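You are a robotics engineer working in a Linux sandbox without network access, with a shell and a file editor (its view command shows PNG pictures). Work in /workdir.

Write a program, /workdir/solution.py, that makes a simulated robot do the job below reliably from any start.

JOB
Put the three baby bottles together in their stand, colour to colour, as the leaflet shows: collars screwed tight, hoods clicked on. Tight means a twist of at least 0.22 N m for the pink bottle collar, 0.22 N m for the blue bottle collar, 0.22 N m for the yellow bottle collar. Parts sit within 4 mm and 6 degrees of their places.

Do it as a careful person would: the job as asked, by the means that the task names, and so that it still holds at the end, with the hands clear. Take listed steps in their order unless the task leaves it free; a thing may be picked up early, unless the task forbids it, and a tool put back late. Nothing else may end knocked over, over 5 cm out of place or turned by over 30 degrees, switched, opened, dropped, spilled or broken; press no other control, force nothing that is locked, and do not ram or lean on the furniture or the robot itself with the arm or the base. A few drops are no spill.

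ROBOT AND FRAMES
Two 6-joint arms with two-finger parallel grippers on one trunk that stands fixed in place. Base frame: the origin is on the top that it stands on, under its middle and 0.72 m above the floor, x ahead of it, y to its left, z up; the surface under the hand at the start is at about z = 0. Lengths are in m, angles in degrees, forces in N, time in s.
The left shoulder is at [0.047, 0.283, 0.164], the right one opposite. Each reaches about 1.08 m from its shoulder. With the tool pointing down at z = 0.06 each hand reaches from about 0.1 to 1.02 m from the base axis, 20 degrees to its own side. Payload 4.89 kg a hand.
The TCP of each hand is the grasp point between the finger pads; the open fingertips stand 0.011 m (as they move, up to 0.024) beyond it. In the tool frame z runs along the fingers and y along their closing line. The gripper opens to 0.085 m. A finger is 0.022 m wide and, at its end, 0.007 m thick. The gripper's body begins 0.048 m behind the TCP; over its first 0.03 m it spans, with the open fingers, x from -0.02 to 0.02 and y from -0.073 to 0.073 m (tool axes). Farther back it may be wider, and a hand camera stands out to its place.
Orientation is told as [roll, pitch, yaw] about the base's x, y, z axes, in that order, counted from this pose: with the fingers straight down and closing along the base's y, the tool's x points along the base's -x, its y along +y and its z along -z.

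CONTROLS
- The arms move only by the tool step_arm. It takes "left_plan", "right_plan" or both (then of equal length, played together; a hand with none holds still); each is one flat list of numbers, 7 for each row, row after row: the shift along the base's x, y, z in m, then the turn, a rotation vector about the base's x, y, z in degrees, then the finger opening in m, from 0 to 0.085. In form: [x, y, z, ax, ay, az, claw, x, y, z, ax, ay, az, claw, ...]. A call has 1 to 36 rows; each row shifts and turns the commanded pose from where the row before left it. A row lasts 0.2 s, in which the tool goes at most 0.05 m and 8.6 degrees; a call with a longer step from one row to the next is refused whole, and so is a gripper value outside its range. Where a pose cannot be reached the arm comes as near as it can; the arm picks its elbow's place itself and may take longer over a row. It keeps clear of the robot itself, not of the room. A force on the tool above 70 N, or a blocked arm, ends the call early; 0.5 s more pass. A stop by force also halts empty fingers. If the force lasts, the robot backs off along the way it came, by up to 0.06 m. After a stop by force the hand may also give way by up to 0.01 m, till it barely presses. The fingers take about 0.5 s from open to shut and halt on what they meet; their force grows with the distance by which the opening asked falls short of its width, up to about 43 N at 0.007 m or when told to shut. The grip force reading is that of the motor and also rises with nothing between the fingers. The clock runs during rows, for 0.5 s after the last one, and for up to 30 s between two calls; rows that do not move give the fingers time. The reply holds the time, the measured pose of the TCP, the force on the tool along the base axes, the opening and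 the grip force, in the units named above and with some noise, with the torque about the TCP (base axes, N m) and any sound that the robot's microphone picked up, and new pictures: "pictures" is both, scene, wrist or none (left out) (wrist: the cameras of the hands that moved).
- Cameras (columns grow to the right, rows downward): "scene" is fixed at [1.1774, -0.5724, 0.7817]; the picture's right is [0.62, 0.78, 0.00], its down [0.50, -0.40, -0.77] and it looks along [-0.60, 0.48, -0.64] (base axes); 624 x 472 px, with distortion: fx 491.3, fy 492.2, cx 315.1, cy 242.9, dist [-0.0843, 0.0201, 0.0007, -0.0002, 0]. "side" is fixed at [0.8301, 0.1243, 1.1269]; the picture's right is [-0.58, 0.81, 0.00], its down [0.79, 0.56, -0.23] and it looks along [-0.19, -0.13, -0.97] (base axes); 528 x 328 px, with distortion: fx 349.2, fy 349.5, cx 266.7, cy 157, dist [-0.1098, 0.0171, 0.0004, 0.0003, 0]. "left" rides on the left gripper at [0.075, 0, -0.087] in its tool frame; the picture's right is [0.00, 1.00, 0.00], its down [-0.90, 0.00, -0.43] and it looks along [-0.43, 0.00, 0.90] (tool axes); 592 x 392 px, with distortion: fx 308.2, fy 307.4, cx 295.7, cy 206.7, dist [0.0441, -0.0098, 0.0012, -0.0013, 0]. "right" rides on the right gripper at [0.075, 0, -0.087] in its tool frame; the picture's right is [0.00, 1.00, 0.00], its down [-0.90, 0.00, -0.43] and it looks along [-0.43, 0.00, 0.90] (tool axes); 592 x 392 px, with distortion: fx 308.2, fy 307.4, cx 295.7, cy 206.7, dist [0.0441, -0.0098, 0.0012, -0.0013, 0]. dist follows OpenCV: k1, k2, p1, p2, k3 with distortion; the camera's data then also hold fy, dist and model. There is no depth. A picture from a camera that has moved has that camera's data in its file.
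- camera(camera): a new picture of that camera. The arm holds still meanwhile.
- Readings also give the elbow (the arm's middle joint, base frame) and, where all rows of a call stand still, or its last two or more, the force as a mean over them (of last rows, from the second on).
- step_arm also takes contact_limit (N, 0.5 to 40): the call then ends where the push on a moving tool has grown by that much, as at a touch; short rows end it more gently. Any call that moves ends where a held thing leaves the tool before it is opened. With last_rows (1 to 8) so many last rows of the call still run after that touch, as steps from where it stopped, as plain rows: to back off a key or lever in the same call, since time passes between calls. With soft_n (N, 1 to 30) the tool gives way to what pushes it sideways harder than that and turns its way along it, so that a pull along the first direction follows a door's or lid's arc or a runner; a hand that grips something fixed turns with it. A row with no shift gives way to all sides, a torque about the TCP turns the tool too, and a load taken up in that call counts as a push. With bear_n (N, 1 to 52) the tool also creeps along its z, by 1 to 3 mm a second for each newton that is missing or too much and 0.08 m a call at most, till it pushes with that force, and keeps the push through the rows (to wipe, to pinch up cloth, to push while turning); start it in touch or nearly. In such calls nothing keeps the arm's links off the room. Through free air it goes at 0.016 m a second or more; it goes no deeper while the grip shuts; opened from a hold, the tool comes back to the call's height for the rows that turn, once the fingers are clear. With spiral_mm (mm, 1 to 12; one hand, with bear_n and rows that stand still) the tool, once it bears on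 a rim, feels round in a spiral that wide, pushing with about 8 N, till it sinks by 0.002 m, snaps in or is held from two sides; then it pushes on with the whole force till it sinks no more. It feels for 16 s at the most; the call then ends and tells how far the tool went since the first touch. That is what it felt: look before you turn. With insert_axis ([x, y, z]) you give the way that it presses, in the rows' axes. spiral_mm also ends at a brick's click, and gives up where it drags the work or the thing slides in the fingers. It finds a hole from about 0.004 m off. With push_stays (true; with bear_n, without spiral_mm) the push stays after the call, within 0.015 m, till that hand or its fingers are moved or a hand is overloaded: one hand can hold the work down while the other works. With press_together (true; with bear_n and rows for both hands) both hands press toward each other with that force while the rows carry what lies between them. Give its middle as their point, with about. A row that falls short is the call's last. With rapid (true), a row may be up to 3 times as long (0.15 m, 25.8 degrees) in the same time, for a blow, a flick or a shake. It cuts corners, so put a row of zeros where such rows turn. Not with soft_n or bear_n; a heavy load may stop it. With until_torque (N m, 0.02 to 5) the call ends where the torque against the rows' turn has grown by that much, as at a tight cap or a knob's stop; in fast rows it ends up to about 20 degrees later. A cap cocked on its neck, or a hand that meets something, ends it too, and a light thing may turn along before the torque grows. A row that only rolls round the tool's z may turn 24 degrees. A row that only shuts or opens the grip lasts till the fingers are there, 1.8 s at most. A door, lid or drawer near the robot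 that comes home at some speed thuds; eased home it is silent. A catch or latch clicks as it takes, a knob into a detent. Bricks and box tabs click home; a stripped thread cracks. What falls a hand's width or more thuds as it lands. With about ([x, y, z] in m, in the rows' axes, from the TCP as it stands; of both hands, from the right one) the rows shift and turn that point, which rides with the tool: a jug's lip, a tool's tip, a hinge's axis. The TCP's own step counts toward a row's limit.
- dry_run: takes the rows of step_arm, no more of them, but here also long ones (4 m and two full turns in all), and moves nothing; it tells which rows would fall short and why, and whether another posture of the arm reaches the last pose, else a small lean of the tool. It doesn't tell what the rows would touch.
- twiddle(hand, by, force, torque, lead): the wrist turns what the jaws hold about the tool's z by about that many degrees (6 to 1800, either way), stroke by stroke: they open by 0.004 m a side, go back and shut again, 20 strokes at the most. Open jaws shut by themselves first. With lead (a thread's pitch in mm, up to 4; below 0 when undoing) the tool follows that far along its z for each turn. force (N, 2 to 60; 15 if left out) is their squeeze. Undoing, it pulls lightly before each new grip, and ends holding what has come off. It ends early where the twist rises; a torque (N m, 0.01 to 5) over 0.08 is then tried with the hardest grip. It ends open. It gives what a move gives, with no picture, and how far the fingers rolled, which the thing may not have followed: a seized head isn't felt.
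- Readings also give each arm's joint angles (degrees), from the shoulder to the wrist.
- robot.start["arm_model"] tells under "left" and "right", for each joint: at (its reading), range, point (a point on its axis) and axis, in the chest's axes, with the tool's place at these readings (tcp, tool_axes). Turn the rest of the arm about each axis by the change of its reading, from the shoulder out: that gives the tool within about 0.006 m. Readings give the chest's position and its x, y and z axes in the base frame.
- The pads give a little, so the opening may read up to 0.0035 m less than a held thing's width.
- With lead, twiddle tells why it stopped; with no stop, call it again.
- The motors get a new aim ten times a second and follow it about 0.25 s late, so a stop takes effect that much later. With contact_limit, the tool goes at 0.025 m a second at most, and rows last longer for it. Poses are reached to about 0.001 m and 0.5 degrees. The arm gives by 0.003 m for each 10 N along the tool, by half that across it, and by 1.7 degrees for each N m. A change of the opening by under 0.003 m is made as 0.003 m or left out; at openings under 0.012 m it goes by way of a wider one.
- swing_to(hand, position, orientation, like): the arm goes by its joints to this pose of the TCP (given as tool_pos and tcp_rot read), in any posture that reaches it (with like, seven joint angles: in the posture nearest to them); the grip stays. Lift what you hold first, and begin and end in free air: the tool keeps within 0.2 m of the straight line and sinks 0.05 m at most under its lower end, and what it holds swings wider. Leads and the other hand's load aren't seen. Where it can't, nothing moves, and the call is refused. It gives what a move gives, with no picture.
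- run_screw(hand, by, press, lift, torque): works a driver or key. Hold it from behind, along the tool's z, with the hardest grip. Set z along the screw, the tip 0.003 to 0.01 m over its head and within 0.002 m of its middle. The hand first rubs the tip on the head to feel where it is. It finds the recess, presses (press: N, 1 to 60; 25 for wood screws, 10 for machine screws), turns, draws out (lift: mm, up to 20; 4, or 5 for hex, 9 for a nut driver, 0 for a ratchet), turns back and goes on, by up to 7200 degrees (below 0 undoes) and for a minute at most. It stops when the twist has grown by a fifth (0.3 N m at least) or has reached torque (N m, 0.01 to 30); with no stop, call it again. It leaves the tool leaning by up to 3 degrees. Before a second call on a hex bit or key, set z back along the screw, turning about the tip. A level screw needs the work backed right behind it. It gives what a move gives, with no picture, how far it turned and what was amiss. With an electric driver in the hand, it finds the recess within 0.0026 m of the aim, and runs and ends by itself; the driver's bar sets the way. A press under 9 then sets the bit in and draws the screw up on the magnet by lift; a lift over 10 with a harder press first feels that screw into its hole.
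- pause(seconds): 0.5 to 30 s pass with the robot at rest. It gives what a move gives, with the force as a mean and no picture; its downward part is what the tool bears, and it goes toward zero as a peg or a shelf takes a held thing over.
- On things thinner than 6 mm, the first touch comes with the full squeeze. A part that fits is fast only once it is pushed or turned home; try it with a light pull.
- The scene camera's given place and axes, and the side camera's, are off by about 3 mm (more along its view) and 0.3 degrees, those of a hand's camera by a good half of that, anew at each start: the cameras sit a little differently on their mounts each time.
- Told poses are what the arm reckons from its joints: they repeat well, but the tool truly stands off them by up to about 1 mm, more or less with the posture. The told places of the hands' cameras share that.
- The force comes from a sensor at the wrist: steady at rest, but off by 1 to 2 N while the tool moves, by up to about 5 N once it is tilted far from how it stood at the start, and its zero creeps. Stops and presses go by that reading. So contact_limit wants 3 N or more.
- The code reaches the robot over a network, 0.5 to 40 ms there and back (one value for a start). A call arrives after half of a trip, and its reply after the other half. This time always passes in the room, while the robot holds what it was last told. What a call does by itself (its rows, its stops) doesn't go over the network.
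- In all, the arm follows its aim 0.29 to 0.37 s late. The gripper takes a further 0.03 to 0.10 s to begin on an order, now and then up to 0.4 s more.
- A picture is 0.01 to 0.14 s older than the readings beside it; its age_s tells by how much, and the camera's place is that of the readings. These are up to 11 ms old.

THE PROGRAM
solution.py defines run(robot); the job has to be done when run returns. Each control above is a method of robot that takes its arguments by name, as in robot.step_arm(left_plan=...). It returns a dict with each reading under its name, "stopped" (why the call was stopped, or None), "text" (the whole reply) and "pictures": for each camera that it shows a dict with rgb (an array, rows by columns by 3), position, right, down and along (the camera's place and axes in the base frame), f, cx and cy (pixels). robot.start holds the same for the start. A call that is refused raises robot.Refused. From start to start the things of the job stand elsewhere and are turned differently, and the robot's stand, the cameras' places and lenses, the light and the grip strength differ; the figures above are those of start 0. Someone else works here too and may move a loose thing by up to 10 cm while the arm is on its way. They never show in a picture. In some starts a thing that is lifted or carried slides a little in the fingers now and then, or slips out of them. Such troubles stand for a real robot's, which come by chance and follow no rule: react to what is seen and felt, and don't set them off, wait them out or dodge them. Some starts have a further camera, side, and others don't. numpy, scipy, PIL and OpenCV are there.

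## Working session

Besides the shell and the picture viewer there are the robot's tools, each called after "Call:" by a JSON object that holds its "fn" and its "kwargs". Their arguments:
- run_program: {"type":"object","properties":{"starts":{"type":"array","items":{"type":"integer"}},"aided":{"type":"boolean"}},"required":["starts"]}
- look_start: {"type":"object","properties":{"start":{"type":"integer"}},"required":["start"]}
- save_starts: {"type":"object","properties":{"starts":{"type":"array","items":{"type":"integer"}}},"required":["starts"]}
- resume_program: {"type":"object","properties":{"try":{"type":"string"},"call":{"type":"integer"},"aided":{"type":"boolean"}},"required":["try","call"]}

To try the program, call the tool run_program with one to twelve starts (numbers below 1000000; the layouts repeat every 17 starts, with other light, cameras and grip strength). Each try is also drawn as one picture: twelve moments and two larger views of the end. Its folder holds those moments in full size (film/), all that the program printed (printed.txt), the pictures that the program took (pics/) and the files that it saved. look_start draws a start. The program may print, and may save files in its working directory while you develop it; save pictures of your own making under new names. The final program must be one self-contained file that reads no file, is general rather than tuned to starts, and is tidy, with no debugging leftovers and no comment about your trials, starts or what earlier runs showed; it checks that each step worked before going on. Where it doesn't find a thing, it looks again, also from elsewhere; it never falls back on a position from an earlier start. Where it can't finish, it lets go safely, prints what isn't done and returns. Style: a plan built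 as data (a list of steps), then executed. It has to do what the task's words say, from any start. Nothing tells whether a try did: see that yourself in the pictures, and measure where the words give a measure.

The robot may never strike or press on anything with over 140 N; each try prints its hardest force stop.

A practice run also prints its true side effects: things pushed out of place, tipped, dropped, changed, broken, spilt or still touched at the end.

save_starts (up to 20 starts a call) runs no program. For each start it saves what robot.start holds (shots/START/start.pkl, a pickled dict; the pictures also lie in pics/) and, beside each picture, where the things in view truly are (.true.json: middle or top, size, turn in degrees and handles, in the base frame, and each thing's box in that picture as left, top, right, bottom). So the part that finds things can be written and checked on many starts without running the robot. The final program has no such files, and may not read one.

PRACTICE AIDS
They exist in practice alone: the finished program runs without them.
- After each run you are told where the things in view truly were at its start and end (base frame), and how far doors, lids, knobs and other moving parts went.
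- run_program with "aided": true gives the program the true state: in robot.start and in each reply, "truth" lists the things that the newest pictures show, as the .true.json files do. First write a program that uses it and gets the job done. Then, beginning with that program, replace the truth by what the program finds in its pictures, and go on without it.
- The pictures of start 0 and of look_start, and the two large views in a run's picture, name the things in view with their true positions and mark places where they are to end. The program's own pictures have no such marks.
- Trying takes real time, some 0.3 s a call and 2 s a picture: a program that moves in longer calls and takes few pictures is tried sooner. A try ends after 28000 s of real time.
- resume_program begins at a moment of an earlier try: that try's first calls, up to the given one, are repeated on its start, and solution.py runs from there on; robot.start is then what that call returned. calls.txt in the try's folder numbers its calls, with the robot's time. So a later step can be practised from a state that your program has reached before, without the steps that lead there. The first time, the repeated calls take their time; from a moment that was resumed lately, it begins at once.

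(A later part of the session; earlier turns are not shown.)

View /workdir/v/a.png

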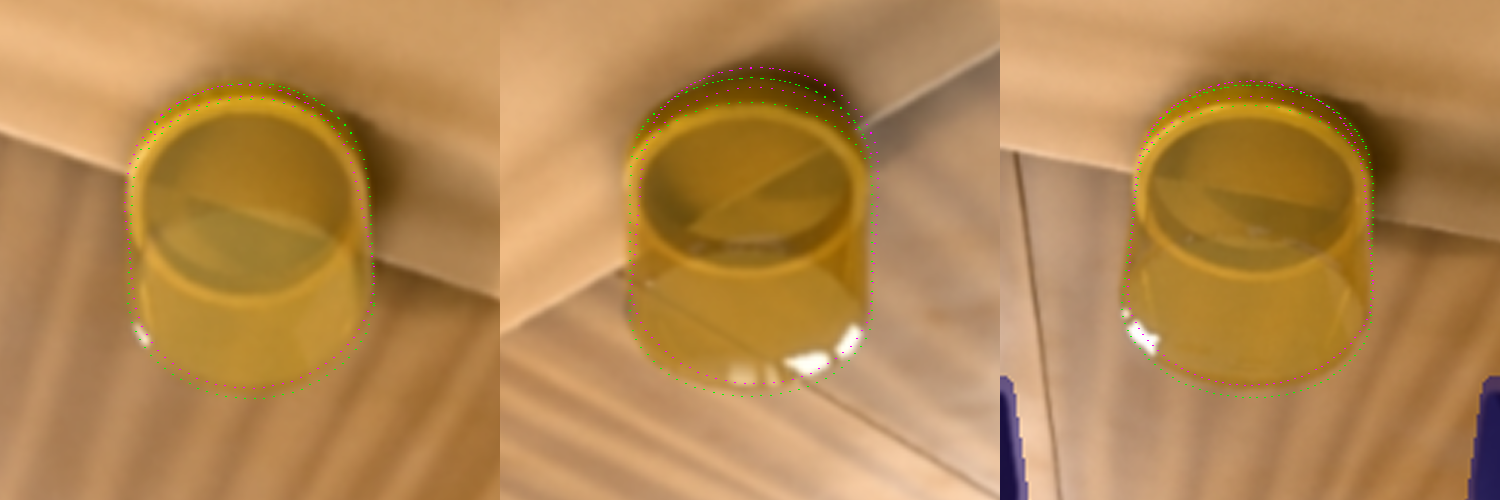

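```bash
cd /workdir && ls && wc -l src/*.py && cat src/a_head.py src/c_shapes.py
```

```text
build.py
cases.py
colstat.py
dev.py
dev_close.py
dev_log.py
dev_probe.py
dev_probe_state.py
dev_resume.py
dev_state.py
dev_survey.py
dev_swing.py
dev_trace.py
e1.py
e2.py
e3.py
e4.py
e5.py
e6.py
ed.py
lib0.py
mk.sh
mkres.py
mkscenes.py
mont.py
o0.txt
o11.txt
o5.txt
pics
runs
shots
solution.py
solution_dev_022.py
solution_dev_032.py
src
src_022
src_032
src_033
start0
t10.py
t11.py
t12.py
t13.py
t14.py
t15.py
t16.py
t17.py
t18.py
t19.py
t2.py
t20.py
t21.py
t22.py
t23.py
t24.py
t25.py
t26.py
t27.py
t28.py
t29.py
t3.py
t30.py
t31.py
t32.py
t33.py
t34.py
t35.py
t36.py
t37.py
t38.py
t39.py
t4.py
t40.py
t41.py
t42.py
t43.py
t44.py
t45.py
t5.py
t6.py
t7.py
t8.py
t9.py
t_kin.py
v
vis0.py
   164 src/a_head.py
   142 src/b_kin.py
   191 src/c_shapes.py
   350 src/d_vision.py
   267 src/e_arm.py
   146 src/f_find.py
   203 src/g_grasp.py
   310 src/h_table.py
   392 src/i_job.py
  2165 total
"""Assemble three baby bottles in their stand, in the order of the leaflet.

The hand cameras survey the table, and known shapes are fitted to the pictures. Every move is
checked against that model of the table. Each part is measured before it is gripped, in the
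hand, and again after it has been put in place. Lengths are in metres, angles in degrees.
"""
import itertools
from collections import Counter, namedtuple
from contextlib import suppress
from dataclasses import dataclass, replace
from functools import cached_property

import cv2
import numpy as np
from scipy import ndimage
from scipy.spatial.distance import cdist
from scipy.spatial import Delaunay
from scipy.spatial.transform import Rotation

MM = 1e-3
UP = np.array([0.0, 0.0, 1.0])
TOOL_DOWN = np.diag([-1.0, 1.0, -1.0])
COLOURS = ("pink", "blue", "yellow")


class Trouble(Exception):
    """An attempt went wrong; another one may work."""


class Cramped(Trouble):
    """There is no way to get at something as things stand."""


# ---------------------------------------------------------------------------- geometry

def unit(v):
    return v / np.maximum(np.linalg.norm(v, axis=-1, keepdims=True), 1e-12)


def dot(a, b):
    return np.sum(a * b, axis=-1)


def norm(v):
    return np.linalg.norm(v, axis=-1)


def turn(rotation_vector):
    return Rotation.from_rotvec(rotation_vector, degrees=True).as_matrix()


def heading(angle):
    """Level unit vector at this angle from the base's x."""
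    a = np.radians(angle)
    return np.stack([np.cos(a), np.sin(a), 0 * a], axis=-1)


def angle_between(a, b):
    return np.degrees(np.arctan2(norm(np.cross(a, b)), dot(a, b)))


def shortest_turn(a, b):
    """Smallest rotation that takes direction a to direction b."""
    return turn(unit(np.cross(a, b)) * angle_between(a, b))


def frame_around(axis):
    """Rotation matrix whose third column is the axis."""
    x = unit(np.cross(axis, UP if abs(axis[2]) < 0.9 else [0.0, -1.0, 0.0]))
    return np.column_stack([x, np.cross(axis, x), axis])


def tool_axes(yaw, pitch=0.0):
    """Tool orientation; a negative pitch tips the fingers away from the camera's side."""
    return turn(UP * yaw) @ turn([0.0, pitch, 0.0]) @ TOOL_DOWN


@dataclass
class Box:
    centre: np.ndarray
    axes: np.ndarray
    half: np.ndarray

    def bounds(self):
        return self.centre, norm(self.half)

    def distance(self, points):
        q = np.abs((points - self.centre) @ self.axes) - self.half
        return norm(np.maximum(q, 0)) + np.minimum(q.max(axis=-1), 0)


@dataclass
class Cylinder:
    foot: np.ndarray
    axis: np.ndarray
    radius: float
    height: float

    def bounds(self):
        return self.foot + self.axis * self.height / 2, np.hypot(self.radius, self.height / 2)

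    def distance(self, points):
        offset = points - self.foot
        along = offset @ self.axis
        out = np.sqrt(np.maximum(dot(offset, offset) - along ** 2, 0)) - self.radius
        over = np.abs(along - self.height / 2) - self.height / 2
        return (np.hypot(np.maximum(out, 0), np.maximum(over, 0))
                + np.minimum(np.maximum(out, over), 0))


@dataclass
class Capsule:
    start: np.ndarray
    end: np.ndarray
    radius: float

    def bounds(self):
        return (self.start + self.end) / 2, norm(self.end - self.start) / 2 + self.radius

    def distance(self, points):
        span = self.end - self.start
        share = np.clip(dot(points - self.start, span) / (dot(span, span) + 1e-12), 0, 1)
        return norm(points - self.start - share[..., None] * span) - self.radius


@dataclass
class Spheres:
    centres: np.ndarray
    radii: np.ndarray

    def bounds(self):
        middle = self.centres.mean(axis=0)
        return middle, np.max(norm(self.centres - middle) + self.radii)

    def distance(self, points):
        return (cdist(points, self.centres) - self.radii).min(axis=1)


@dataclass
class Fence:
    """Upright walls round the place of work."""
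    low: np.ndarray
    high: np.ndarray

    def bounds(self):
        return np.zeros(3), np.inf

    def distance(self, points):
        return np.minimum(points[..., :2] - self.low, self.high - points[..., :2]).min(axis=-1)


def clearance(centres, radii, obstacles, floor=0.0, horizon=0.04):
    """Least gap of each set of spheres to the floor and the obstacles, up to the horizon."""
    gap = centres[..., 2] - floor
    radii = np.broadcast_to(radii, gap.shape)
    squares = dot(centres, centres)
    for obstacle in obstacles:
        middle, reach = obstacle.bounds()
        near = squares - 2 * (centres @ middle) + middle @ middle < (radii + reach + horizon) ** 2
        if near.any():
            gap[near] = np.minimum(gap[near], obstacle.distance(centres[near]))
    return np.minimum((gap - radii).min(axis=-1), horizon)



# ---------------------------------------------------------------------------- the things

# Convex pieces that show one tint together; or the two rims of a band, of which the near side shows.
Outline = namedtuple("Outline", "tint pieces band", defaults=[False])
Grip = namedtuple("Grip", "height depth width opening squeeze penalty")


def round_piece(*profile, centre=(0, 0), step=10.0):
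    """Points of a convex solid of revolution, from heights and radii in mm."""
    ring = heading(np.arange(0, 360, step))
    return MM * np.vstack([radius * ring + [*centre, height] for height, radius in profile])


def block_piece(xs, ys, zs):
    return MM * np.array(list(itertools.product(xs, ys, zs)), float)


@dataclass(eq=False)
class Shape:
    """What is known of one kind of thing. Its origin is the middle of its foot."""
    name: str
    outlines: list              # the tint "own" stands for the thing's colour
    solids: list                # cylinders (from, to, radius) or blocks (ranges), in mm
    grips: tuple = ()           # with which it can be put in place
    spare_grips: tuple = ()     # with which it can only be fetched or held
    lies_at: float = 90.0       # tilt of a part that lies on its side
    seat: float = 0.0           # height of the foot when assembled
    hover: float = 0.0          # height of the foot from which it is lowered
    give: float = 0.0           # share by which it is squashed in a firm grip

    @property
    def height(self):
        return MM * max(solid[1] for solid in self.solids)

    @cached_property
    def points(self):
        return np.vstack([piece for outline in self.outlines for piece in outline.pieces])

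    @cached_property
    def middle(self):
        return (self.points.min(axis=0) + self.points.max(axis=0)) / 2


def grips(heights, depth, width, squeeze=0, penalty=0.0):
    """In mm: heights on the part (of the pads' lowest point; for spare grips, of their middle),
    how deep it lies between the pads, its width there, and the opening asked for to hold it.
    Each grip comes with a wide opening, and with a narrow one for tight places."""
    return tuple(Grip(*(MM * np.array([height, depth, width, width + play, squeeze])),
                      penalty + extra + 0.3 * rank)
                 for rank, height in enumerate(heights) for play, extra in ((18, 0), (8, 1.5)))


BOTTLE = Shape("bottle",
               [Outline("pale", [round_piece((0, 21), (4, 24.5), (70, 24.7), (83, 16.5)),
                                 round_piece((82, 16.5), (98, 16.5))]),
                Outline("own", [round_piece((rim, 25.3), step=5) for rim in (57.5, 69)], True)],
               [(0, 76, 25), (76, 98, 17)],
               grips((46, 28), 10, 50) + grips((85,), 6, 33, penalty=1.0), grips((38, 20), 10, 50),
               seat=0.005, hover=0.037)
VENT = Shape("vent",
             [Outline("teal", [round_piece((0, 3.5), (55, 3.5)),
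                               round_piece((55, 10), (57, 11.8), (63, 12.3)),
                               round_piece((63, 16.5), (66, 16.5)),
                               round_piece((66, 5.3), (78, 5.3), (79, 4.3))])],
             [(0, 54, 4), (54, 63, 12.5), (63, 66, 16.5), (66, 79, 5.5)],
             grips((67.2,), 6, 11), grips((40, 28, 16), 3, 7), lies_at=79, seat=0.039, hover=0.115)
TEAT = Shape("teat",
             [Outline("amber", [round_piece((0, 16.5), (3, 16.5)),
                                round_piece((3, 12.7), (12, 12.7), (22, 5)),
                                round_piece((20, 5), (30, 5.3), (33, 3))])],
             [(0, 3, 16.5), (3, 17, 12.7), (17, 33, 5.3)],
             grips((5,), 6, 25, squeeze=14), grips((1.5,), 5, 33, squeeze=20),
             lies_at=112, seat=0.106, hover=0.132, give=0.3)
COLLAR = Shape("collar",
               [Outline("own", [round_piece((0, 23.5), (1, 24.3), (11, 24.3)),
                                round_piece((11, 21.5), (17, 21.5), (19, 20))]),
                Outline("dark", [round_piece((18.5, 13.3))])],
               [(0, 11, 24.5), (11, 19, 21.5)],
               grips((2.5,), 6, 48.5) + grips((12,), 5, 43, penalty=2.0), grips((6,), 6, 48.5),
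               seat=0.0975, hover=0.148)
HOOD = Shape("hood",
             [Outline("own", [round_piece((0, 24.8), (6.5, 24.8), (39, 23.2), (42, 21))]),
              Outline("own", [round_piece((rim, 24.8), step=5) for rim in (0, 6.5)], True)],
             [(0, 42, 25)],
             grips((12,), 8, 48, squeeze=43), grips((16,), 8, 48, squeeze=43),
             seat=0.105, hover=0.148)
ON_HOOD = Grip(HOOD.height, 0.0, 0.02, 0.02, 0.02, 0.0)     # the fingertips on top of a hood
THREAD = 0.005          # how far a collar sinks as it is screwed on


def raised(shape, tint):
    """The first outline and the solids of a part, as they lie on an assembled bottle."""
    rise = shape.seat - BOTTLE.seat - THREAD * (shape is COLLAR)
    return (Outline(tint, [piece + rise * UP for piece in shape.outlines[0].pieces]),
            [(low + rise / MM, high + rise / MM, radius) for low, high, radius in shape.solids])


CLOSED = Shape("closed bottle",
               [Outline("pale", BOTTLE.outlines[0].pieces[:1]), BOTTLE.outlines[1],
                raised(COLLAR, "own")[0], Outline("amber", raised(TEAT, "")[0].pieces[1:])],
               BOTTLE.solids + raised(COLLAR, "")[1] + raised(TEAT, "")[1][1:],
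               grips((90,), 6, 48.5) + grips((46,), 10, 50, penalty=0.5), BOTTLE.spare_grips,
               seat=BOTTLE.seat, hover=BOTTLE.hover)

SOCKETS = {"pink": (-85, 6), "blue": (0, 6), "yellow": (85, 6)}
STAND = Shape("stand",
              [Outline("pale", [block_piece((-127.5, 127.5), (-42.5, 42.5), (0, 22))]),
               Outline("dark", [round_piece((22, 26.3), centre=c) for c in SOCKETS.values()]),
               *(Outline(colour, [block_piece((x - 18, x + 18), (-38, -26), (22,))])
                 for colour, (x, _) in SOCKETS.items())],
              [((-127.5, 127.5), (-42.5, 42.5), (0, 22))])
LEAFLET_LEAN = 58.0
LEAFLET = Shape("leaflet", [Outline("pale", [block_piece((-210, 210), (0, 297), (0,))])],
                [((-212, 212), (0, 299), (-6, 1)), ((-200, 200), (0, 120), (-110, 0))])
BOARD = Shape("board", [Outline("light", [block_piece((-139, 139), (-121, 121), (10,))])],
              [((-141, 141), (-123, 123), (-10, 10))])
POST = Shape("post", [Outline("dark", [round_piece((34, 4.5))])], [(0, 34, 11.5)])


@dataclass(eq=False)
class Thing:
    shape: Shape
    colour: str
    position: np.ndarray
    axes: np.ndarray
    support: float = 0.0        # how much of its outline the last pictures showed
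    pinch: tuple = (0, 0, 0)    # the line along which fingers squeeze it, in its own frame

    def __str__(self):
        return f"{self.colour or ''} {self.shape.name}".strip()

    @property
    def axis(self):
        return self.axes[:, 2]

    @property
    def centre(self):
        return self.place(self.shape.middle)

    @property
    def lowest(self):
        return self.place(self.shape.points)[:, 2].min()

    @property
    def tilt(self):
        return angle_between(self.axis, UP)

    def place(self, points):
        return self.position + points @ self.axes.T

    def outlines(self):
        """In the base frame. A hole looks dark only close over the table."""
        squash = np.eye(3) - self.shape.give * np.outer(self.pinch, self.pinch)
        return [Outline(self.colour if tint == "own" else tint,
                        [self.place(piece @ squash) for piece in pieces], band)
                for tint, pieces, band in self.shape.outlines
                if tint != "dark" or self.position[2] < 0.05]

    def carried(self, position, axes):
        """A copy of a thing that is given in a frame with this pose."""
        return replace(self, position=position + axes @ self.position, axes=axes @ self.axes)

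    def seen_from(self, position, axes):
        """A copy that is given in a frame with this pose."""
        return self.carried(-position @ axes, axes.T)

    def become(self, fitted):
        self.position, self.axes, self.support = fitted.position, fitted.axes, fitted.support

    def moved(self, shift, rotation=np.eye(3)):
        """A copy, turned about its centre and shifted."""
        centre = self.centre
        return replace(self, position=centre + shift + rotation @ (self.position - centre),
                       axes=rotation @ self.axes)

    def obstacles(self):
        solids = [MM * np.array(solid) for solid in self.shape.solids]
        return [Box(self.place(s.mean(axis=1)), self.axes, np.ptp(s, axis=1) / 2) if s.ndim == 2
                else Cylinder(self.position + s[0] * self.axis, self.axis, s[2], s[1] - s[0])
                for s in solids]

    def spheres(self):
        """A round part as rows of x, y, z, radius."""
        rows = []
        for low, high, radius in MM * np.array(self.shape.solids):
            size = min(radius, max((high - low) / 2, 0.003))
            ring = (radius - size) * heading(np.arange(0, 360, 30.0 if radius > size else 360))
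            for height in np.linspace(low + size, high - size, int((high - low) / size)):
                rows += [(*point, 1.05 * size) for point in self.place(ring + height * UP)]
        return np.array(rows)
```

```bash
cd /workdir && cat src/h_table.py
```

```text
# ---------------------------------------------------------------------------- knowing the table

SURVEY_SPOTS = [(0.62, 0.15), (0.62, 0.42), (0.4, 0.48), (0.38, 0.2), (0.16, 0.15)]
LEAFLET_PLACES = (0.0, 0.02, -0.02, 0.035, -0.035)      # how far aside it may be slid


def kind(shape, colour):
    """Vents and teats suit any bottle."""
    return shape, "" if shape in (VENT, TEAT) else colour


class Table:
    """The two arms, and all that is known of the things on the table."""

    def __init__(self, robot):
        self.robot, self.things = robot, []
        self.arms = Arm(robot, "left", self.things), Arm(robot, "right", self.things)
        self.arms[0].other, self.arms[1].other = self.arms[::-1]
        self.stand = self.leaflet = self.leaflet_was = None
        self.stacks = {colour: [] for colour in COLOURS}    # the parts in place, bottom first
        self.spare = [kind(shape, colour) for shape in (BOTTLE, VENT, TEAT, COLLAR, HOOD)
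                      for colour in COLOURS]                # those that are not
        self.askew = {}                                     # those that lie on top of a stack
        self.earlier_views = {}
        self.sought = None                                  # the last part reached for
        self.taken = None                                   # the last part picked up, as it lay

    def stacked(self):
        return sum(self.stacks.values(), list(self.askew.values()))

    def loose(self):
        return [thing for thing in self.things if thing.shape.grips and thing not in self.stacked()]

    def missing(self):
        """Whether a part is neither in place nor known to lie somewhere."""
        return len(self.loose()) + len(self.askew) < len(self.spare)

    def around(self, place, without=(), within=0.14):
        """The things that may hide something at this place."""
        return [thing for thing in self.things if thing not in without and thing.shape is not BOARD
                and norm((thing.centre - place)[:2]) < within + 0.1 * (thing.shape is STAND)]

    def seat(self, shape, colour):
        """A part as it should stand on the stack of this colour. A collar has to pass both the
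        teat and the neck, in which the vent sits."""
        stack = self.stacks[colour]
        place = self.stand.place(MM * np.array([*SOCKETS[colour], 0]))
        if stack and stack[0].shape is not shape:
            place = np.mean([part.position for part in stack[-2 if shape is COLLAR else -1:]], 0)
        return Thing(*kind(shape, colour), np.append(place[:2], shape.seat), np.eye(3))

    def has(self, shape, colour):
        return any(part.shape is shape for part in self.stacks[colour])

    def add_to_stack(self, part, colour):
        """Note a part that was seen on top of this stack, in its place or askew."""
        same = [other for other in self.loose()
                if other.shape is part.shape and norm(other.centre - part.centre) < 0.03]
        self.things[:] = [thing for thing in self.things if thing not in same] + [part]
        if self.is_seated(part, colour):
            part.axes, part.position = np.eye(3), np.append(part.centre[:2], part.shape.seat)
            self.spare.remove((part.shape, part.colour))
            self.stacks[colour].append(part)
        else:
            self.askew[colour] = part

    def take_off_stack(self, colour):
        part = self.stacks[colour].pop()
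        self.spare.append((part.shape, part.colour))
        self.things.remove(part)
        return part

    def clear_way(self, arm):
        """Get the other arm out of this one's way."""
        try:
            arm.other.park()
        except Trouble:
            arm.park()
            arm.other.park()

    def looks(self, place, distance, tilts, arm=None, without=(), unlike=()):
        """Views of a place from different sides, by this arm or else the one that sees it best."""
        def ease(arm):
            costs = arm.lookouts(place, distance, tilts[0], without=without)[1]
            return np.mean(costs[:20]) if len(costs) else np.inf

        arm, views = arm if arm and np.isfinite(ease(arm)) else min(self.arms, key=ease), []
        self.clear_way(arm)
        arm.opening = FULL_OPEN
        for tilt in tilts:
            views.append(arm.look(place, distance, tilt, unlike=[*unlike, *views], without=without))
        return views

    # ---- the first look round

    def get_bearings(self):
        """Find the leaflet and the stand from high up, then calibrate the cameras on the stand."""
        first, mounts = self.arms[0], {arm.side: arm.mount for arm in self.arms}
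        views = [first.view(picture, mounts.get(name, np.zeros(6)))
                 for name, picture in self.robot.start["pictures"].items()]
        for dip, spin in ((25, 0), (0, 90), (0, -90), (10, 160)):
            for arm in self.arms:
                head, lean = arm.posture[0], min(arm.posture[1], 0)
                arm.follow([arm.posture, np.array([head, lean, 65 - lean, dip, 90, spin])])
            views += [arm.picture() for arm in self.arms]
            views.append(first.view(self.robot.camera(camera="scene")["pictures"]["scene"],
                                    np.zeros(6)))
            self.leaflet, self.stand = find_leaflet(views), find_stand(views)
            if all(thing and thing.support > BELIEVABLE for thing in (self.leaflet, self.stand)):
                break
        else:
            raise Trouble("the stand or the leaflet is nowhere to be seen")
        self.stand.position[2] = 0.0
        self.things += [self.leaflet, self.stand]
        for arm in self.arms:
            arm.settle_in()
        views = [view for view in views if any(view.mount is arm.mount for arm in self.arms)]
        for arm in self.arms:
            own = self.looks(self.stand.centre, 0.28, (35, 10, 45, 25), arm, [self.stand])
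            self.stand.become(refit(self.stand, own, LEVEL, reaches=WIDE, calibrate=True))
            views += own
        self.survey(views)

    def survey(self, views=()):
        """Look over the whole table, each time from other sides than before."""
        views = list(views)
        for arm in self.arms[::-1]:
            for x, y in SURVEY_SPOTS:
                spot = (x, y * np.sign(arm.chain.base[1]), 0.02)
                if self.leaflet.obstacles()[0].distance(np.array(spot)) > 0.09:
                    before = self.earlier_views.setdefault(spot, [])
                    with suppress(Trouble):
                        before += self.looks(np.array(spot), 0.36, (25 if before else 10,), arm,
                                             self.loose(), before[-2:])
                        views.append(before[-1])
        for view in views:
            view.follow_mount()
        if self.leaflet_was is None:
            self.refit_leaflet(views, WIDE)
            self.leaflet_was = replace(self.leaflet)
        volume = Volume(views, 0.004, PART_LEVELS)
        if not any(thing.shape is BOARD for thing in self.things):
            self.things += find_boards(volume, views)
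        self.review(volume, views, self.loose())
        for arm in self.arms:
            arm.settle_in()

    def review(self, volume, views, parts):
        """Bring the loose parts up to date. Those given should show in the views; if one does
        not, it stays as a faint obstacle till it turns up elsewhere."""
        loose = self.loose()
        earlier = [part for part in loose if part not in parts]
        for part in parts:
            near, among = nearest_views(part, views), self.around(part.centre, [part])
            earlier += [refit(guess, near, reaches=WIDE, among=among)
                        for guess in (part, *leaning_poses(part))]
            earlier.append(replace(part, support=BELIEVABLE + 0.03))
        fixed = [thing for thing in self.things if thing not in loose]
        found = find_parts(volume, views, self.spare, fixed, earlier)
        boards = [thing for thing in fixed if thing.shape is BOARD]
        for post in find_posts(volume, found, boards):
            posts = [thing.position for thing in fixed if thing.shape is POST]
            if len(posts) < len(COLOURS) and all(norm(post.position - p) > 0.03 for p in posts):
                fixed.append(post)
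        self.things[:] = fixed + [grounded(part, boards) for part in found]

    # ---- closer looks

    def inspect(self, part, arm=None):
        """Look at a loose part closely, following it if it has moved; returns it and the views."""
        for _ in range(3):
            spot = part.centre
            views = self.looks(spot, 0.24, (28, 28), arm, [part])
            self.review(Volume(views, 0.004, PART_LEVELS, spot[:2] - 0.17, spot[:2] + 0.17), views,
                        [other for other in self.loose() if norm(other.centre - spot) < 0.13])
            alike = [other for other in self.loose() if norm(other.centre - spot) < 0.17
                     and (other.shape, other.colour) == (part.shape, part.colour)]
            part = min(alike, key=lambda other: norm(other.centre - spot), default=None)
            if part is None:
                break
            if part.support <= BELIEVABLE + 0.04:
                self.things.remove(part)
                break
            if norm(part.centre - spot) < 0.03:
                return part, views
        raise Trouble("the part is not where it was")

    def is_seated(self, part, colour):
        """A collar may lie cocked on top of its thread; screwing takes it down."""
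        off = part.position - self.seat(part.shape, colour).position
        tilt, aside, above = (10, 0.0045, 0.006) if part.shape is COLLAR else (5.5, 0.0035, 0.003)
        return part.tilt < tilt and norm(off[:2]) < aside and -THREAD - 0.002 < off[2] < above

    def move_stand(self, fitted):
        fitted = fitted.moved(-fitted.position[2] * UP)
        for part in self.stacked():
            part.become(part.seen_from(self.stand.position, self.stand.axes)
                        .carried(fitted.position, fitted.axes))
        self.stand.become(fitted)

    def follow_stand(self, views, among=()):
        """The stand slides easily: refit it, with all that is in it. Tells whether it shows."""
        stand = refit(self.stand, views, LEVEL, reaches=WIDE,
                      among=[*among, *self.around(self.stand.centre, [self.stand], 0.2)])
        if stand.support > BELIEVABLE:
            self.move_stand(stand)
        return stand.support > BELIEVABLE

    def refit_stacked(self, part, views, among=()):
        seen = refit(part, views, STACKED, among=[*among, *self.around(part.centre, [part])])
        if seen.support < BELIEVABLE / 2:
            raise Trouble(f"the {part} is not in its place")
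        part.position = np.append(seen.position[:2], part.position[2])

    def check_stack(self, colour, coming):
        """After a mishap: find the stand again, and see which parts are in place on it. The part
        that was coming may have fallen into place as well, or lie askew on top."""
        stack = self.stacks[colour]
        spot = self.seat(coming, colour).centre
        views = self.looks(spot, 0.28, (25, 55, 55), without=self.stacked() + [self.stand])
        if not self.follow_stand(views):
            stand = find_stand(views)
            if stand is None or stand.support < BELIEVABLE:
                raise Trouble("the stand is not where it was")
            self.move_stand(stand)
        top = self.askew.pop(colour, None)
        if top is None and kind(coming, colour) in self.spare and not self.has(coming, colour):
            top = self.seat(coming, colour)
        self.things[:] = [thing for thing in self.things if thing is not top]
        if top:
            seen = settle(top, views, reaches=WIDE, among=self.around(spot))
            if seen.support > BELIEVABLE + 0.1 and seen.position[2] > top.shape.seat - 0.007:
                return self.add_to_stack(seen, colour)
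        while stack:
            top = self.take_off_stack(colour)
            seen = settle(top, views, reaches=WIDE, among=self.around(spot))
            if seen.support > BELIEVABLE / 2:
                return self.add_to_stack(seen if seen.support > BELIEVABLE else top, colour)

    # ---- making room

    def put_at(self, thing, pose):
        thing.become(pose)
        if thing is self.leaflet:
            for arm in self.arms:
                arm.settle_in()

    def refit_leaflet(self, views, reaches):
        for view in views:
            view.screens = []
        self.put_at(self.leaflet, refit(self.leaflet, views, LEANING, reaches=reaches))
        for view in views:
            view.screens = self.leaflet.obstacles()[:1]

    def slide(self, thing, shifts, plan):
        """Push a thing by the first of these shifts that lets the plan work; tells if it did."""
        now = replace(thing)
        for arm in self.arms:
            self.clear_way(arm)
        for shift in shifts:
            if push := pushing(self.arms, thing, shift):
                self.put_at(thing, now.moved(shift))
                helps = plan()
                self.put_at(thing, now)
                if helps:
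                    self.push(thing, *push, shift)
                    return True
        return False

    def push(self, thing, arm, postures, shift):
        arm.set_opening(0.0)
        arm.travel(*postures)
        hand, ahead = arm.body()[-1], np.outer(np.arange(0, 0.06, MM), unit(shift))
        gaps = clearance(hand.centres + ahead[:, None], hand.radii, thing.obstacles(), floor=-1.0)
        arm.shift(shift + ahead[np.argmax(gaps < 0)] + 0.002 * unit(shift), pace=0.004,
                  contact_limit=15)
        arm.shift(-0.02 * unit(shift), pace=0.01)
        arm.back_off()
        self.put_at(thing, thing.moved(shift))
        arm.park()

    def with_room(self, plan):
        """What the plan gives; if it gives nothing, after the leaflet has been slid aside."""
        if found := plan():
            return found
        along = self.leaflet_was.axes[:, 0]
        aside = (self.leaflet.centre - self.leaflet_was.centre) @ along
        shifts = sorted(np.array(LEAFLET_PLACES) - aside, key=abs)[1:]
        if self.slide(self.leaflet, np.outer(shifts, along), plan):
            views = self.looks(self.leaflet.centre, 0.42, (35, 35), without=[self.leaflet])
            self.refit_leaflet(views, (0.025, 0.02, *WIDE[:5]))
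            if found := plan():
                return found
        raise Cramped("there is no room for the hands")

    def push_free(self, part, plan):
        """Push a part that is hemmed in to where the plan works, but not toward the table's edge."""
        def rubs(shift):
            return max(overlap(part.moved(share * shift + 0.002 * UP), thing)
                       for share in (0.2, 0.4, 0.6, 0.8, 1) for thing in self.things
                       if thing is not part)

        table = Delaunay(np.vstack([thing.place(thing.shape.points)[:, :2] for thing in self.things]))
        shifts = [length * heading(angle) for length in (0.04, 0.08) for angle in range(0, 360, 15)]
        shifts = sorted((shift for shift in shifts if rubs(shift) < max(rubs(0 * UP), 0) + 0.003
                         and table.find_simplex((part.centre + shift)[:2]) >= 0),
                        key=lambda shift: max(rubs(shift), 0))
        if part not in self.loose() or not self.slide(part, shifts, plan):
            raise Cramped(f"there is no room for the hands at the {part}")
```

```bash
cd /workdir && cat src/i_job.py
```

```text
# ---------------------------------------------------------------------------- the job

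RUN_DOWN = 720.0        # turn that takes a collar well past the end of its thread
TIGHT = 0.36            # twist aimed at, N m
TIGHT_ENOUGH = 0.28     # twist accepted where the pads slip on the collar
PRESSES = (15, 25, 34, 43, 52)      # forces tried on a hood till it clicks, N


class Job(Table):
    """The actions of the plan. Each checks its own result, and raises Trouble if it is not so."""

    # ---- taking hold and letting go

    def approach(self, grasps, part, views=()):
        """Bring the open fingers round a part, checking on the way that it is still there."""
        arm, grip, held = grasps[0].arm, grasps[0].grip, grasps[0].held
        arm.opening = grip.opening
        places, frames, _ = arm.chain.frames(np.array([grasp.posture for grasp in grasps
                                                       if grasp.held is held and grasp.arm is arm]))
        arm.travel(*arm.chain.solve(places - APPROACH * frames[..., 2], frames))
        view, among = arm.picture(), self.around(part.centre, [part])
        if any(part in stack for stack in self.stacks.values()):
            self.refit_stacked(part, [view])
        elif refit(part, [view], among=among).support < BELIEVABLE:
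            raise Trouble(f"the {part} has been moved")
        else:
            if part.tilt < 8 and arm.other.held is None:
                part.become(part.moved(0, shortest_turn(part.axis, UP)))
            part.become(settle(part, [*views, view], among=among))
        position, axes = arm.pose_for(held, part)
        arm.go(position - 0.7 * APPROACH * axes[:, 2], axes, pace=0.012)
        arm.move(position, axes, pace=0.004, contact_limit=6)
        if norm(arm.position - position) > 0.003:
            raise Trouble(f"the fingers met something on their way to the {part}")
        return arm

    def grasp(self, grasps, part, views=()):
        arm, grip = self.approach(grasps, part, views), grasps[0].grip
        arm.set_opening(grip.squeeze)
        arm.grip = grip
        least = (1 - part.shape.give) * grip.width - 0.008
        if not (arm.pinches and least < arm.width < grip.width + 0.003):
            raise Trouble(f"the fingers did not shut on the {part} as they should")
        return arm

    def carry_off(self, arm, held):
        arm.held = held
        self.taken = arm.load()
        arm.go(arm.position + LIFT * UP, arm.axes, pace=0.012)

    def release(self, arm):
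        arm.set_opening(arm.grip.opening)
        arm.held = arm.grip = None
        arm.back_off()

    def meet(self, arm, meeting):
        """Offer what the arm holds to the other hand, which grips it as well."""
        arm.travel(meeting.posture)
        views = self.both_views(arm, arm.load().centre)
        return self.grasp(meeting.grasps, self.refit_load(arm, views), views)

    def choose(self, shape, colour, plan):
        """The part that is to go on this stack next, and close views of it."""
        def known():
            return sorted((part for part in self.loose()
                           if (part.shape, part.colour) == kind(shape, colour)),
                          key=lambda part: (part.tilt > 45, -part.centre[2]))

        if part := self.askew.get(colour):
            return part, self.looks(part.centre, 0.24, (35, 50), without=self.stacked())
        if not known():
            self.survey()
        if not known():
            raise Trouble(f"no {self.seat(shape, colour)} is to be seen")
        try:
            part, grasps, _ = self.with_room(lambda: plan(known()))
        except Cramped:
            return self.inspect(self.arms[0].random.choice(known()))
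        return self.inspect(part, grasps[0].arm)

    def fetch(self, shape, colour):
        """Pick up a part for this bottle; returns the arm that has it."""
        def plan(parts):
            return next(((part, *way) for part in parts
                         if (way := fetching(self.arms, part, self.seat(shape, colour)))), None)

        part, views = self.choose(shape, colour, plan)
        try:
            _, grasps, meeting = self.with_room(lambda: plan([part]))
        except Cramped:
            self.push_free(part, lambda: plan([part]))
            part, views = self.inspect(part)
            _, grasps, meeting = self.with_room(lambda: plan([part]))
        self.clear_way(grasps[0].arm)
        self.sought = part
        arm = self.grasp(grasps, part, views)
        self.things.remove(part)
        self.askew.pop(colour, None)
        self.carry_off(arm, grasps[0].held)
        if meeting:
            arm = self.meet(arm, meeting)
            arm.held = meeting.grasps[0].held
            self.release(arm.other)
        return arm

    # ---- putting a part in its place

    def refit_load(self, arm, views):
        """Measure how a part lies in the hand, as it may have slid or turned between the pads."""
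        load = settle(replace(arm.load(), pinch=arm.held.axes[1]), views,
                      Leeway((0.005, 0.0004, 0.005, 1, 10, 1), arm.axes), reaches=WIDE,
                      among=self.around(arm.position))
        if load.support < BELIEVABLE:
            raise Trouble(f"the {load} is not in the hand")
        arm.held = load.seen_from(arm.position, arm.axes)
        return load

    def both_views(self, arm, spot, without=()):
        """The view of the arm's own camera, and one from the side by the other arm's."""
        views = [arm.picture()]
        arm.other.opening = FULL_OPEN
        with suppress(Trouble):
            views.append(arm.other.look(spot, 0.24, 60, unlike=views, without=without))
        return views

    def hover(self, arm, goal, rise):
        """Carry the part to this height over its goal."""
        self.clear_way(arm)
        postures, costs = placing_costs(arm, arm.held, arm.grip, goal)
        costs += np.nan_to_num(norm((postures - arm.posture) * JOINT_COST)) / 300
        places, frames, _ = arm.chain.frames(postures[[k for k in np.argsort(costs)[:5]
                                                       if np.isfinite(costs[k])]])
        arm.travel(*arm.chain.solve(places + rise * UP, frames))

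    def align(self, arm, colour):
        """Set the part upright over what it is to stand on, going by pictures that show both."""
        shape, stack = arm.held.shape, self.stacks[colour]
        goal, rise = self.seat(shape, colour), shape.hover - shape.seat
        position, axes = arm.pose_for(arm.held, goal)
        arm.claims = [arm.chain.solve(position - back * axes[:, 2], axes) for back in (0, APPROACH)]
        views = self.both_views(arm, goal.position + 0.7 * rise * UP, [self.stand, *stack])
        arm.claims = []
        cameras = [arm, arm.other][:len(views)]
        for _ in range(4):
            load = self.refit_load(arm, views)
            if not self.follow_stand(views, [load]) and not stack:
                raise Trouble("the stand is not where it was")
            if stack:
                self.refit_stacked(stack[-1], views, [load])
            goal = self.seat(shape, colour)
            arm.go(*arm.pose_for(arm.held, goal.moved(rise * UP)), pace=0.008, spin_pace=3.0)
            if norm((load.position - goal.position)[:2]) < 0.004 and load.tilt < 4:
                return goal, cameras
            views = [camera.picture() for camera in cameras]
        raise Trouble(f"the {goal} does not come to rest over its place")

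    @staticmethod
    def lower(arm, goal):
        """Let the part down gently, easing it in if it catches; tells whether it is down."""
        def left():
            return (arm.load().position - goal.position)[2]

        arm.shift(-(left() + 0.001) * UP, pace=0.0025, contact_limit=4)
        if left() > 0.002:
            arm.run([], still=min(6 + int(left() / MM), 30), bear_n=7, insert_axis=[0, 0, -1])
        if left() > 0.003:
            arm.run([], still=8, bear_n=7, insert_axis=[0, 0, -1], spiral_mm=3)
        return left() < 0.003

    def put(self, shape, colour):
        if colour in self.askew:        # it may have slid into place by now
            self.check_stack(colour, shape)
        if not self.has(shape, colour):
            self.deliver(self.fetch(shape, colour), colour)

    def deliver(self, arm, colour):
        """Stand what the arm holds on the stack of this colour."""
        shape = arm.held.shape
        self.hover(arm, self.seat(shape, colour), shape.hover - shape.seat + 0.015)
        for _ in range(3):
            goal, cameras = self.align(arm, colour)
            if self.lower(arm, goal):
                break
            arm.go(arm.position + (shape.hover - arm.load().position[2]) * UP, arm.axes, pace=0.01)
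        else:
            raise Trouble(f"the {goal} does not go into its place")
        self.release(arm)
        views = [camera.picture() for camera in cameras]
        self.follow_stand(views, [goal])
        part = settle(self.seat(shape, colour), views, among=self.around(goal.position))
        if part.support < BELIEVABLE or not self.is_seated(part, colour):
            raise Trouble(f"the {part} does not sit right")
        self.add_to_stack(part, colour)
        self.clear_way(arm)

    # ---- collars and hoods

    def from_above(self, part, grip, stack):
        options = [(0.0, grip, in_hand(part, grip, 0))]
        grasps = self.with_room(lambda: best_grasps(self.arms, part, options, without=stack))
        self.clear_way(grasps[0].arm)
        return grasps

    def screw(self, shape, colour):
        """Run the collar down its thread with one hand, till the bottle turns along."""
        stack, grip = self.stacks[colour], shape.grips[0]
        collar = stack[-1]
        arm = self.approach(self.from_above(collar, grip, stack), collar)
        spins = np.arange(-165.0, 166.0, 5.0)
        postures = np.column_stack([np.tile(arm.posture[:5], (len(spins), 1)), spins])
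        free, _ = ndimage.label(arm.gaps(postures, hand_spheres(grip.opening),
                                         arm.obstacles(stack)) > 0.004)
        first, last = spins[free == free[np.abs(spins - arm.posture[5]).argmin()]][[0, -1]]
        turned = 0.0
        while turned < RUN_DOWN:
            arm.set_opening(grip.opening)
            arm.shift(spin=(first - arm.posture[5]) * arm.axes[:, 2], spin_pace=22.0)
            arm.set_opening(grip.squeeze)
            arm.grip, stroke = grip, min(last - first, RUN_DOWN + 30 - turned)
            turned += stroke
            if arm.shift(spin=stroke * arm.axes[:, 2], spin_pace=12.0, bear_n=6,
                         until_torque=0.3)["stopped"]:
                break
        self.release(arm)
        views = [arm.picture()]
        views += self.looks(collar.centre, 0.24, (60,), without=stack, unlike=views)
        closed = replace(stack[0], shape=CLOSED, position=np.append(collar.position[:2], CLOSED.seat))
        seen = settle(collar.moved(-THREAD * UP), views, among=self.around(collar.centre, [collar]))
        if seen.support < BELIEVABLE or seen.tilt > 5 or seen.position[2] > shape.seat - THREAD / 2:
            raise Trouble(f"the {collar} has not gone down its thread")
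        self.things[:] = [thing for thing in self.things if thing not in stack] + [closed]
        stack[:] = [closed]

    def tighten(self, shape, colour):
        """Twist the collar tight while the other hand holds the bottle: in the stand if that
        hand can get there, or else above it."""
        self.put(shape, colour)
        bottle = self.stacks[colour][0]
        grasp, meeting, lifted = self.with_room(lambda: tightening(self.arms, bottle))
        self.clear_way(grasp.arm)
        arm = self.grasp([grasp if lifted else grasp._replace(posture=meeting.posture)], bottle)
        if lifted:
            self.take_off_stack(colour)
            self.carry_off(arm, grasp.held)
            holder = self.meet(arm, meeting)
        else:
            holder = self.grasp(meeting.grasps, bottle)
        twist = self.twist(arm)
        if lifted:
            arm.set_opening(grasp.grip.opening)
            arm.set_opening(grasp.grip.squeeze)
        else:
            self.release(arm)
        self.release(holder)
        if lifted:
            self.deliver(arm, colour)
        if twist < TIGHT_ENOUGH:
            raise Trouble(f"the {colour} collar took only {twist:.2f} N m")
        print(f"{colour} collar: {twist:.2f} N m")

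    @staticmethod
    def twist(arm):
        """Turn clockwise, stroke by stroke, till the twist is there; returns the twist."""
        axis, first = arm.axes[:, 2], arm.posture[5]
        for _ in range(20):
            arm.set_opening(arm.grip.opening)
            arm.shift(spin=(first - arm.posture[5]) * axis, spin_pace=12.0, still=2)
            zero = arm.torque @ axis
            arm.set_opening(arm.grip.squeeze)
            arm.shift(spin=(SWEEP - 8) * axis, spin_pace=0.8, until_torque=0.2)
            for _ in range(16):
                arm.shift(spin=0.5 * axis)
                if (twist := zero - arm.torque @ axis) > TIGHT:
                    break
            if twist > TIGHT_ENOUGH:
                break
        return twist

    def press(self, shape, colour):
        """Press on the hood with the fingertips, harder and harder, till it clicks."""
        stack = self.stacks[colour]
        arm = self.approach(self.from_above(stack[-1], ON_HOOD, stack), stack[-1])
        clicked = any("snap" in arm.run([], still=6, bear_n=force)["text"] for force in PRESSES)
        arm.back_off()
        if not clicked:
            raise Trouble(f"the {stack[-1]} did not click")

    # ---- after a mishap

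    def set_down(self, arm):
        """Put what the arm holds back where it was, or on a free spot of a board; upright if
        that can be done."""
        upright, lying, _ = resting_poses(arm.held.shape, arm.held.colour)
        spots = [board.place(np.array([x, y, 0.005])) for board in self.things
                 if board.shape is BOARD for x in (0, -0.07, 0.07) for y in (0, -0.06, 0.06)]
        others = [thing for thing in self.things if thing.shape is not BOARD]
        goals = [pose.moved(spot) for pose in upright + lying[::5] for spot in spots]
        goals = [goal for goal in goals if max(overlap(goal, thing) for thing in others) < -0.02]
        goals = sorted([self.taken, *goals], key=lambda goal: goal.tilt > 15)
        for slip, goal in itertools.product((0.004, 0.02), goals):
            with suppress(Trouble):
                self.hover(arm, goal.moved(slip * UP), 0.04)
                arm.shift(-(0.045 + slip) * UP, pace=0.0025, contact_limit=4)
                self.things.append(replace(arm.load(), support=BELIEVABLE + 0.1, pinch=(0, 0, 0)))
                return self.release(arm)
        raise Trouble(f"there is no place to put the {arm.held} down")

    def let_go(self):
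        """Empty both hands without dropping anything, and bring the arms to rest."""
        for arm in sorted(self.arms, key=lambda arm: arm.held is not None):
            arm.claims = []
            arm.run([], still=2)
            if arm.held and arm.pinches:
                self.set_down(arm)
            elif arm.grip:
                self.release(arm)
            elif clearance(arm.position[None], 0.0, arm.obstacles(), horizon=1.0) < 0.05:
                arm.back_off()
        for arm in self.arms:
            self.clear_way(arm)

    def recover(self, shape, colour):
        """Let go, and find out how things stand."""
        for arm in self.arms:
            arm.mishaps.append(arm.posture)
        self.let_go()
        if self.sought in self.loose():
            with suppress(Trouble):
                self.inspect(self.sought)
        self.check_stack(colour, shape)
        if self.missing():
            self.survey()


# ---------------------------------------------------------------------------- the plan

Step = namedtuple("Step", "stage action shape colour")
STAGES = [[(Job.put, BOTTLE)],
          [(Job.put, VENT)],
          [(Job.put, TEAT)],
          [(Job.put, COLLAR), (Job.screw, COLLAR), (Job.tighten, CLOSED)],
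          [(Job.put, HOOD), (Job.press, HOOD)]]
PLAN = [Step(stage, action, shape, colour) for stage, actions in enumerate(STAGES)
        for colour in COLOURS for action, shape in actions]
TRIES = 6               # for each stage of each bottle


def describe(step):
    return f"{step.action.__name__} {step.shape.name} ({step.colour})"


def undone_by_mishap(job, step):
    """Steps that have to be done again, as their part is no longer in its place."""
    shapes = [part.shape for part in job.stacks[step.colour]]
    if CLOSED in shapes or (CLOSED, step.colour) in job.spare:
        shapes += [BOTTLE, VENT, TEAT, COLLAR]
    return step.shape not in shapes


def execute(job, done):
    """Do the steps in order. After a failure the other bottles of that stage come first."""
    failures = Counter()
    while True:
        given_up = {colour for (_, colour), count in failures.items() if count >= TRIES}
        steps = [step for step in PLAN if step not in done and step.colour not in given_up]
        if not steps:
            return
        step = min(steps, key=lambda step: (step.stage, failures[step.stage, step.colour]))
        try:
            if any(arm.grip for arm in job.arms):
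                job.let_go()
            step.action(job, step.shape, step.colour)
            done.add(step)
        except (Trouble, job.robot.Refused) as trouble:
            print(f"{describe(step)}: {trouble}")
            failures[step.stage, step.colour] += 1
            with suppress(Trouble, job.robot.Refused):
                job.recover(step.shape, step.colour)
            done -= {step for step in done if undone_by_mishap(job, step)}


def run(robot):
    job, done = Job(robot), set()
    try:
        job.get_bearings()
        execute(job, done)
        job.let_go()
    except (Trouble, robot.Refused) as trouble:
        print(f"stopped: {trouble}")
    missing = [describe(step) for step in PLAN if step not in done]
    print("not done: " + ", ".join(missing) if missing else "all three bottles are assembled")
```

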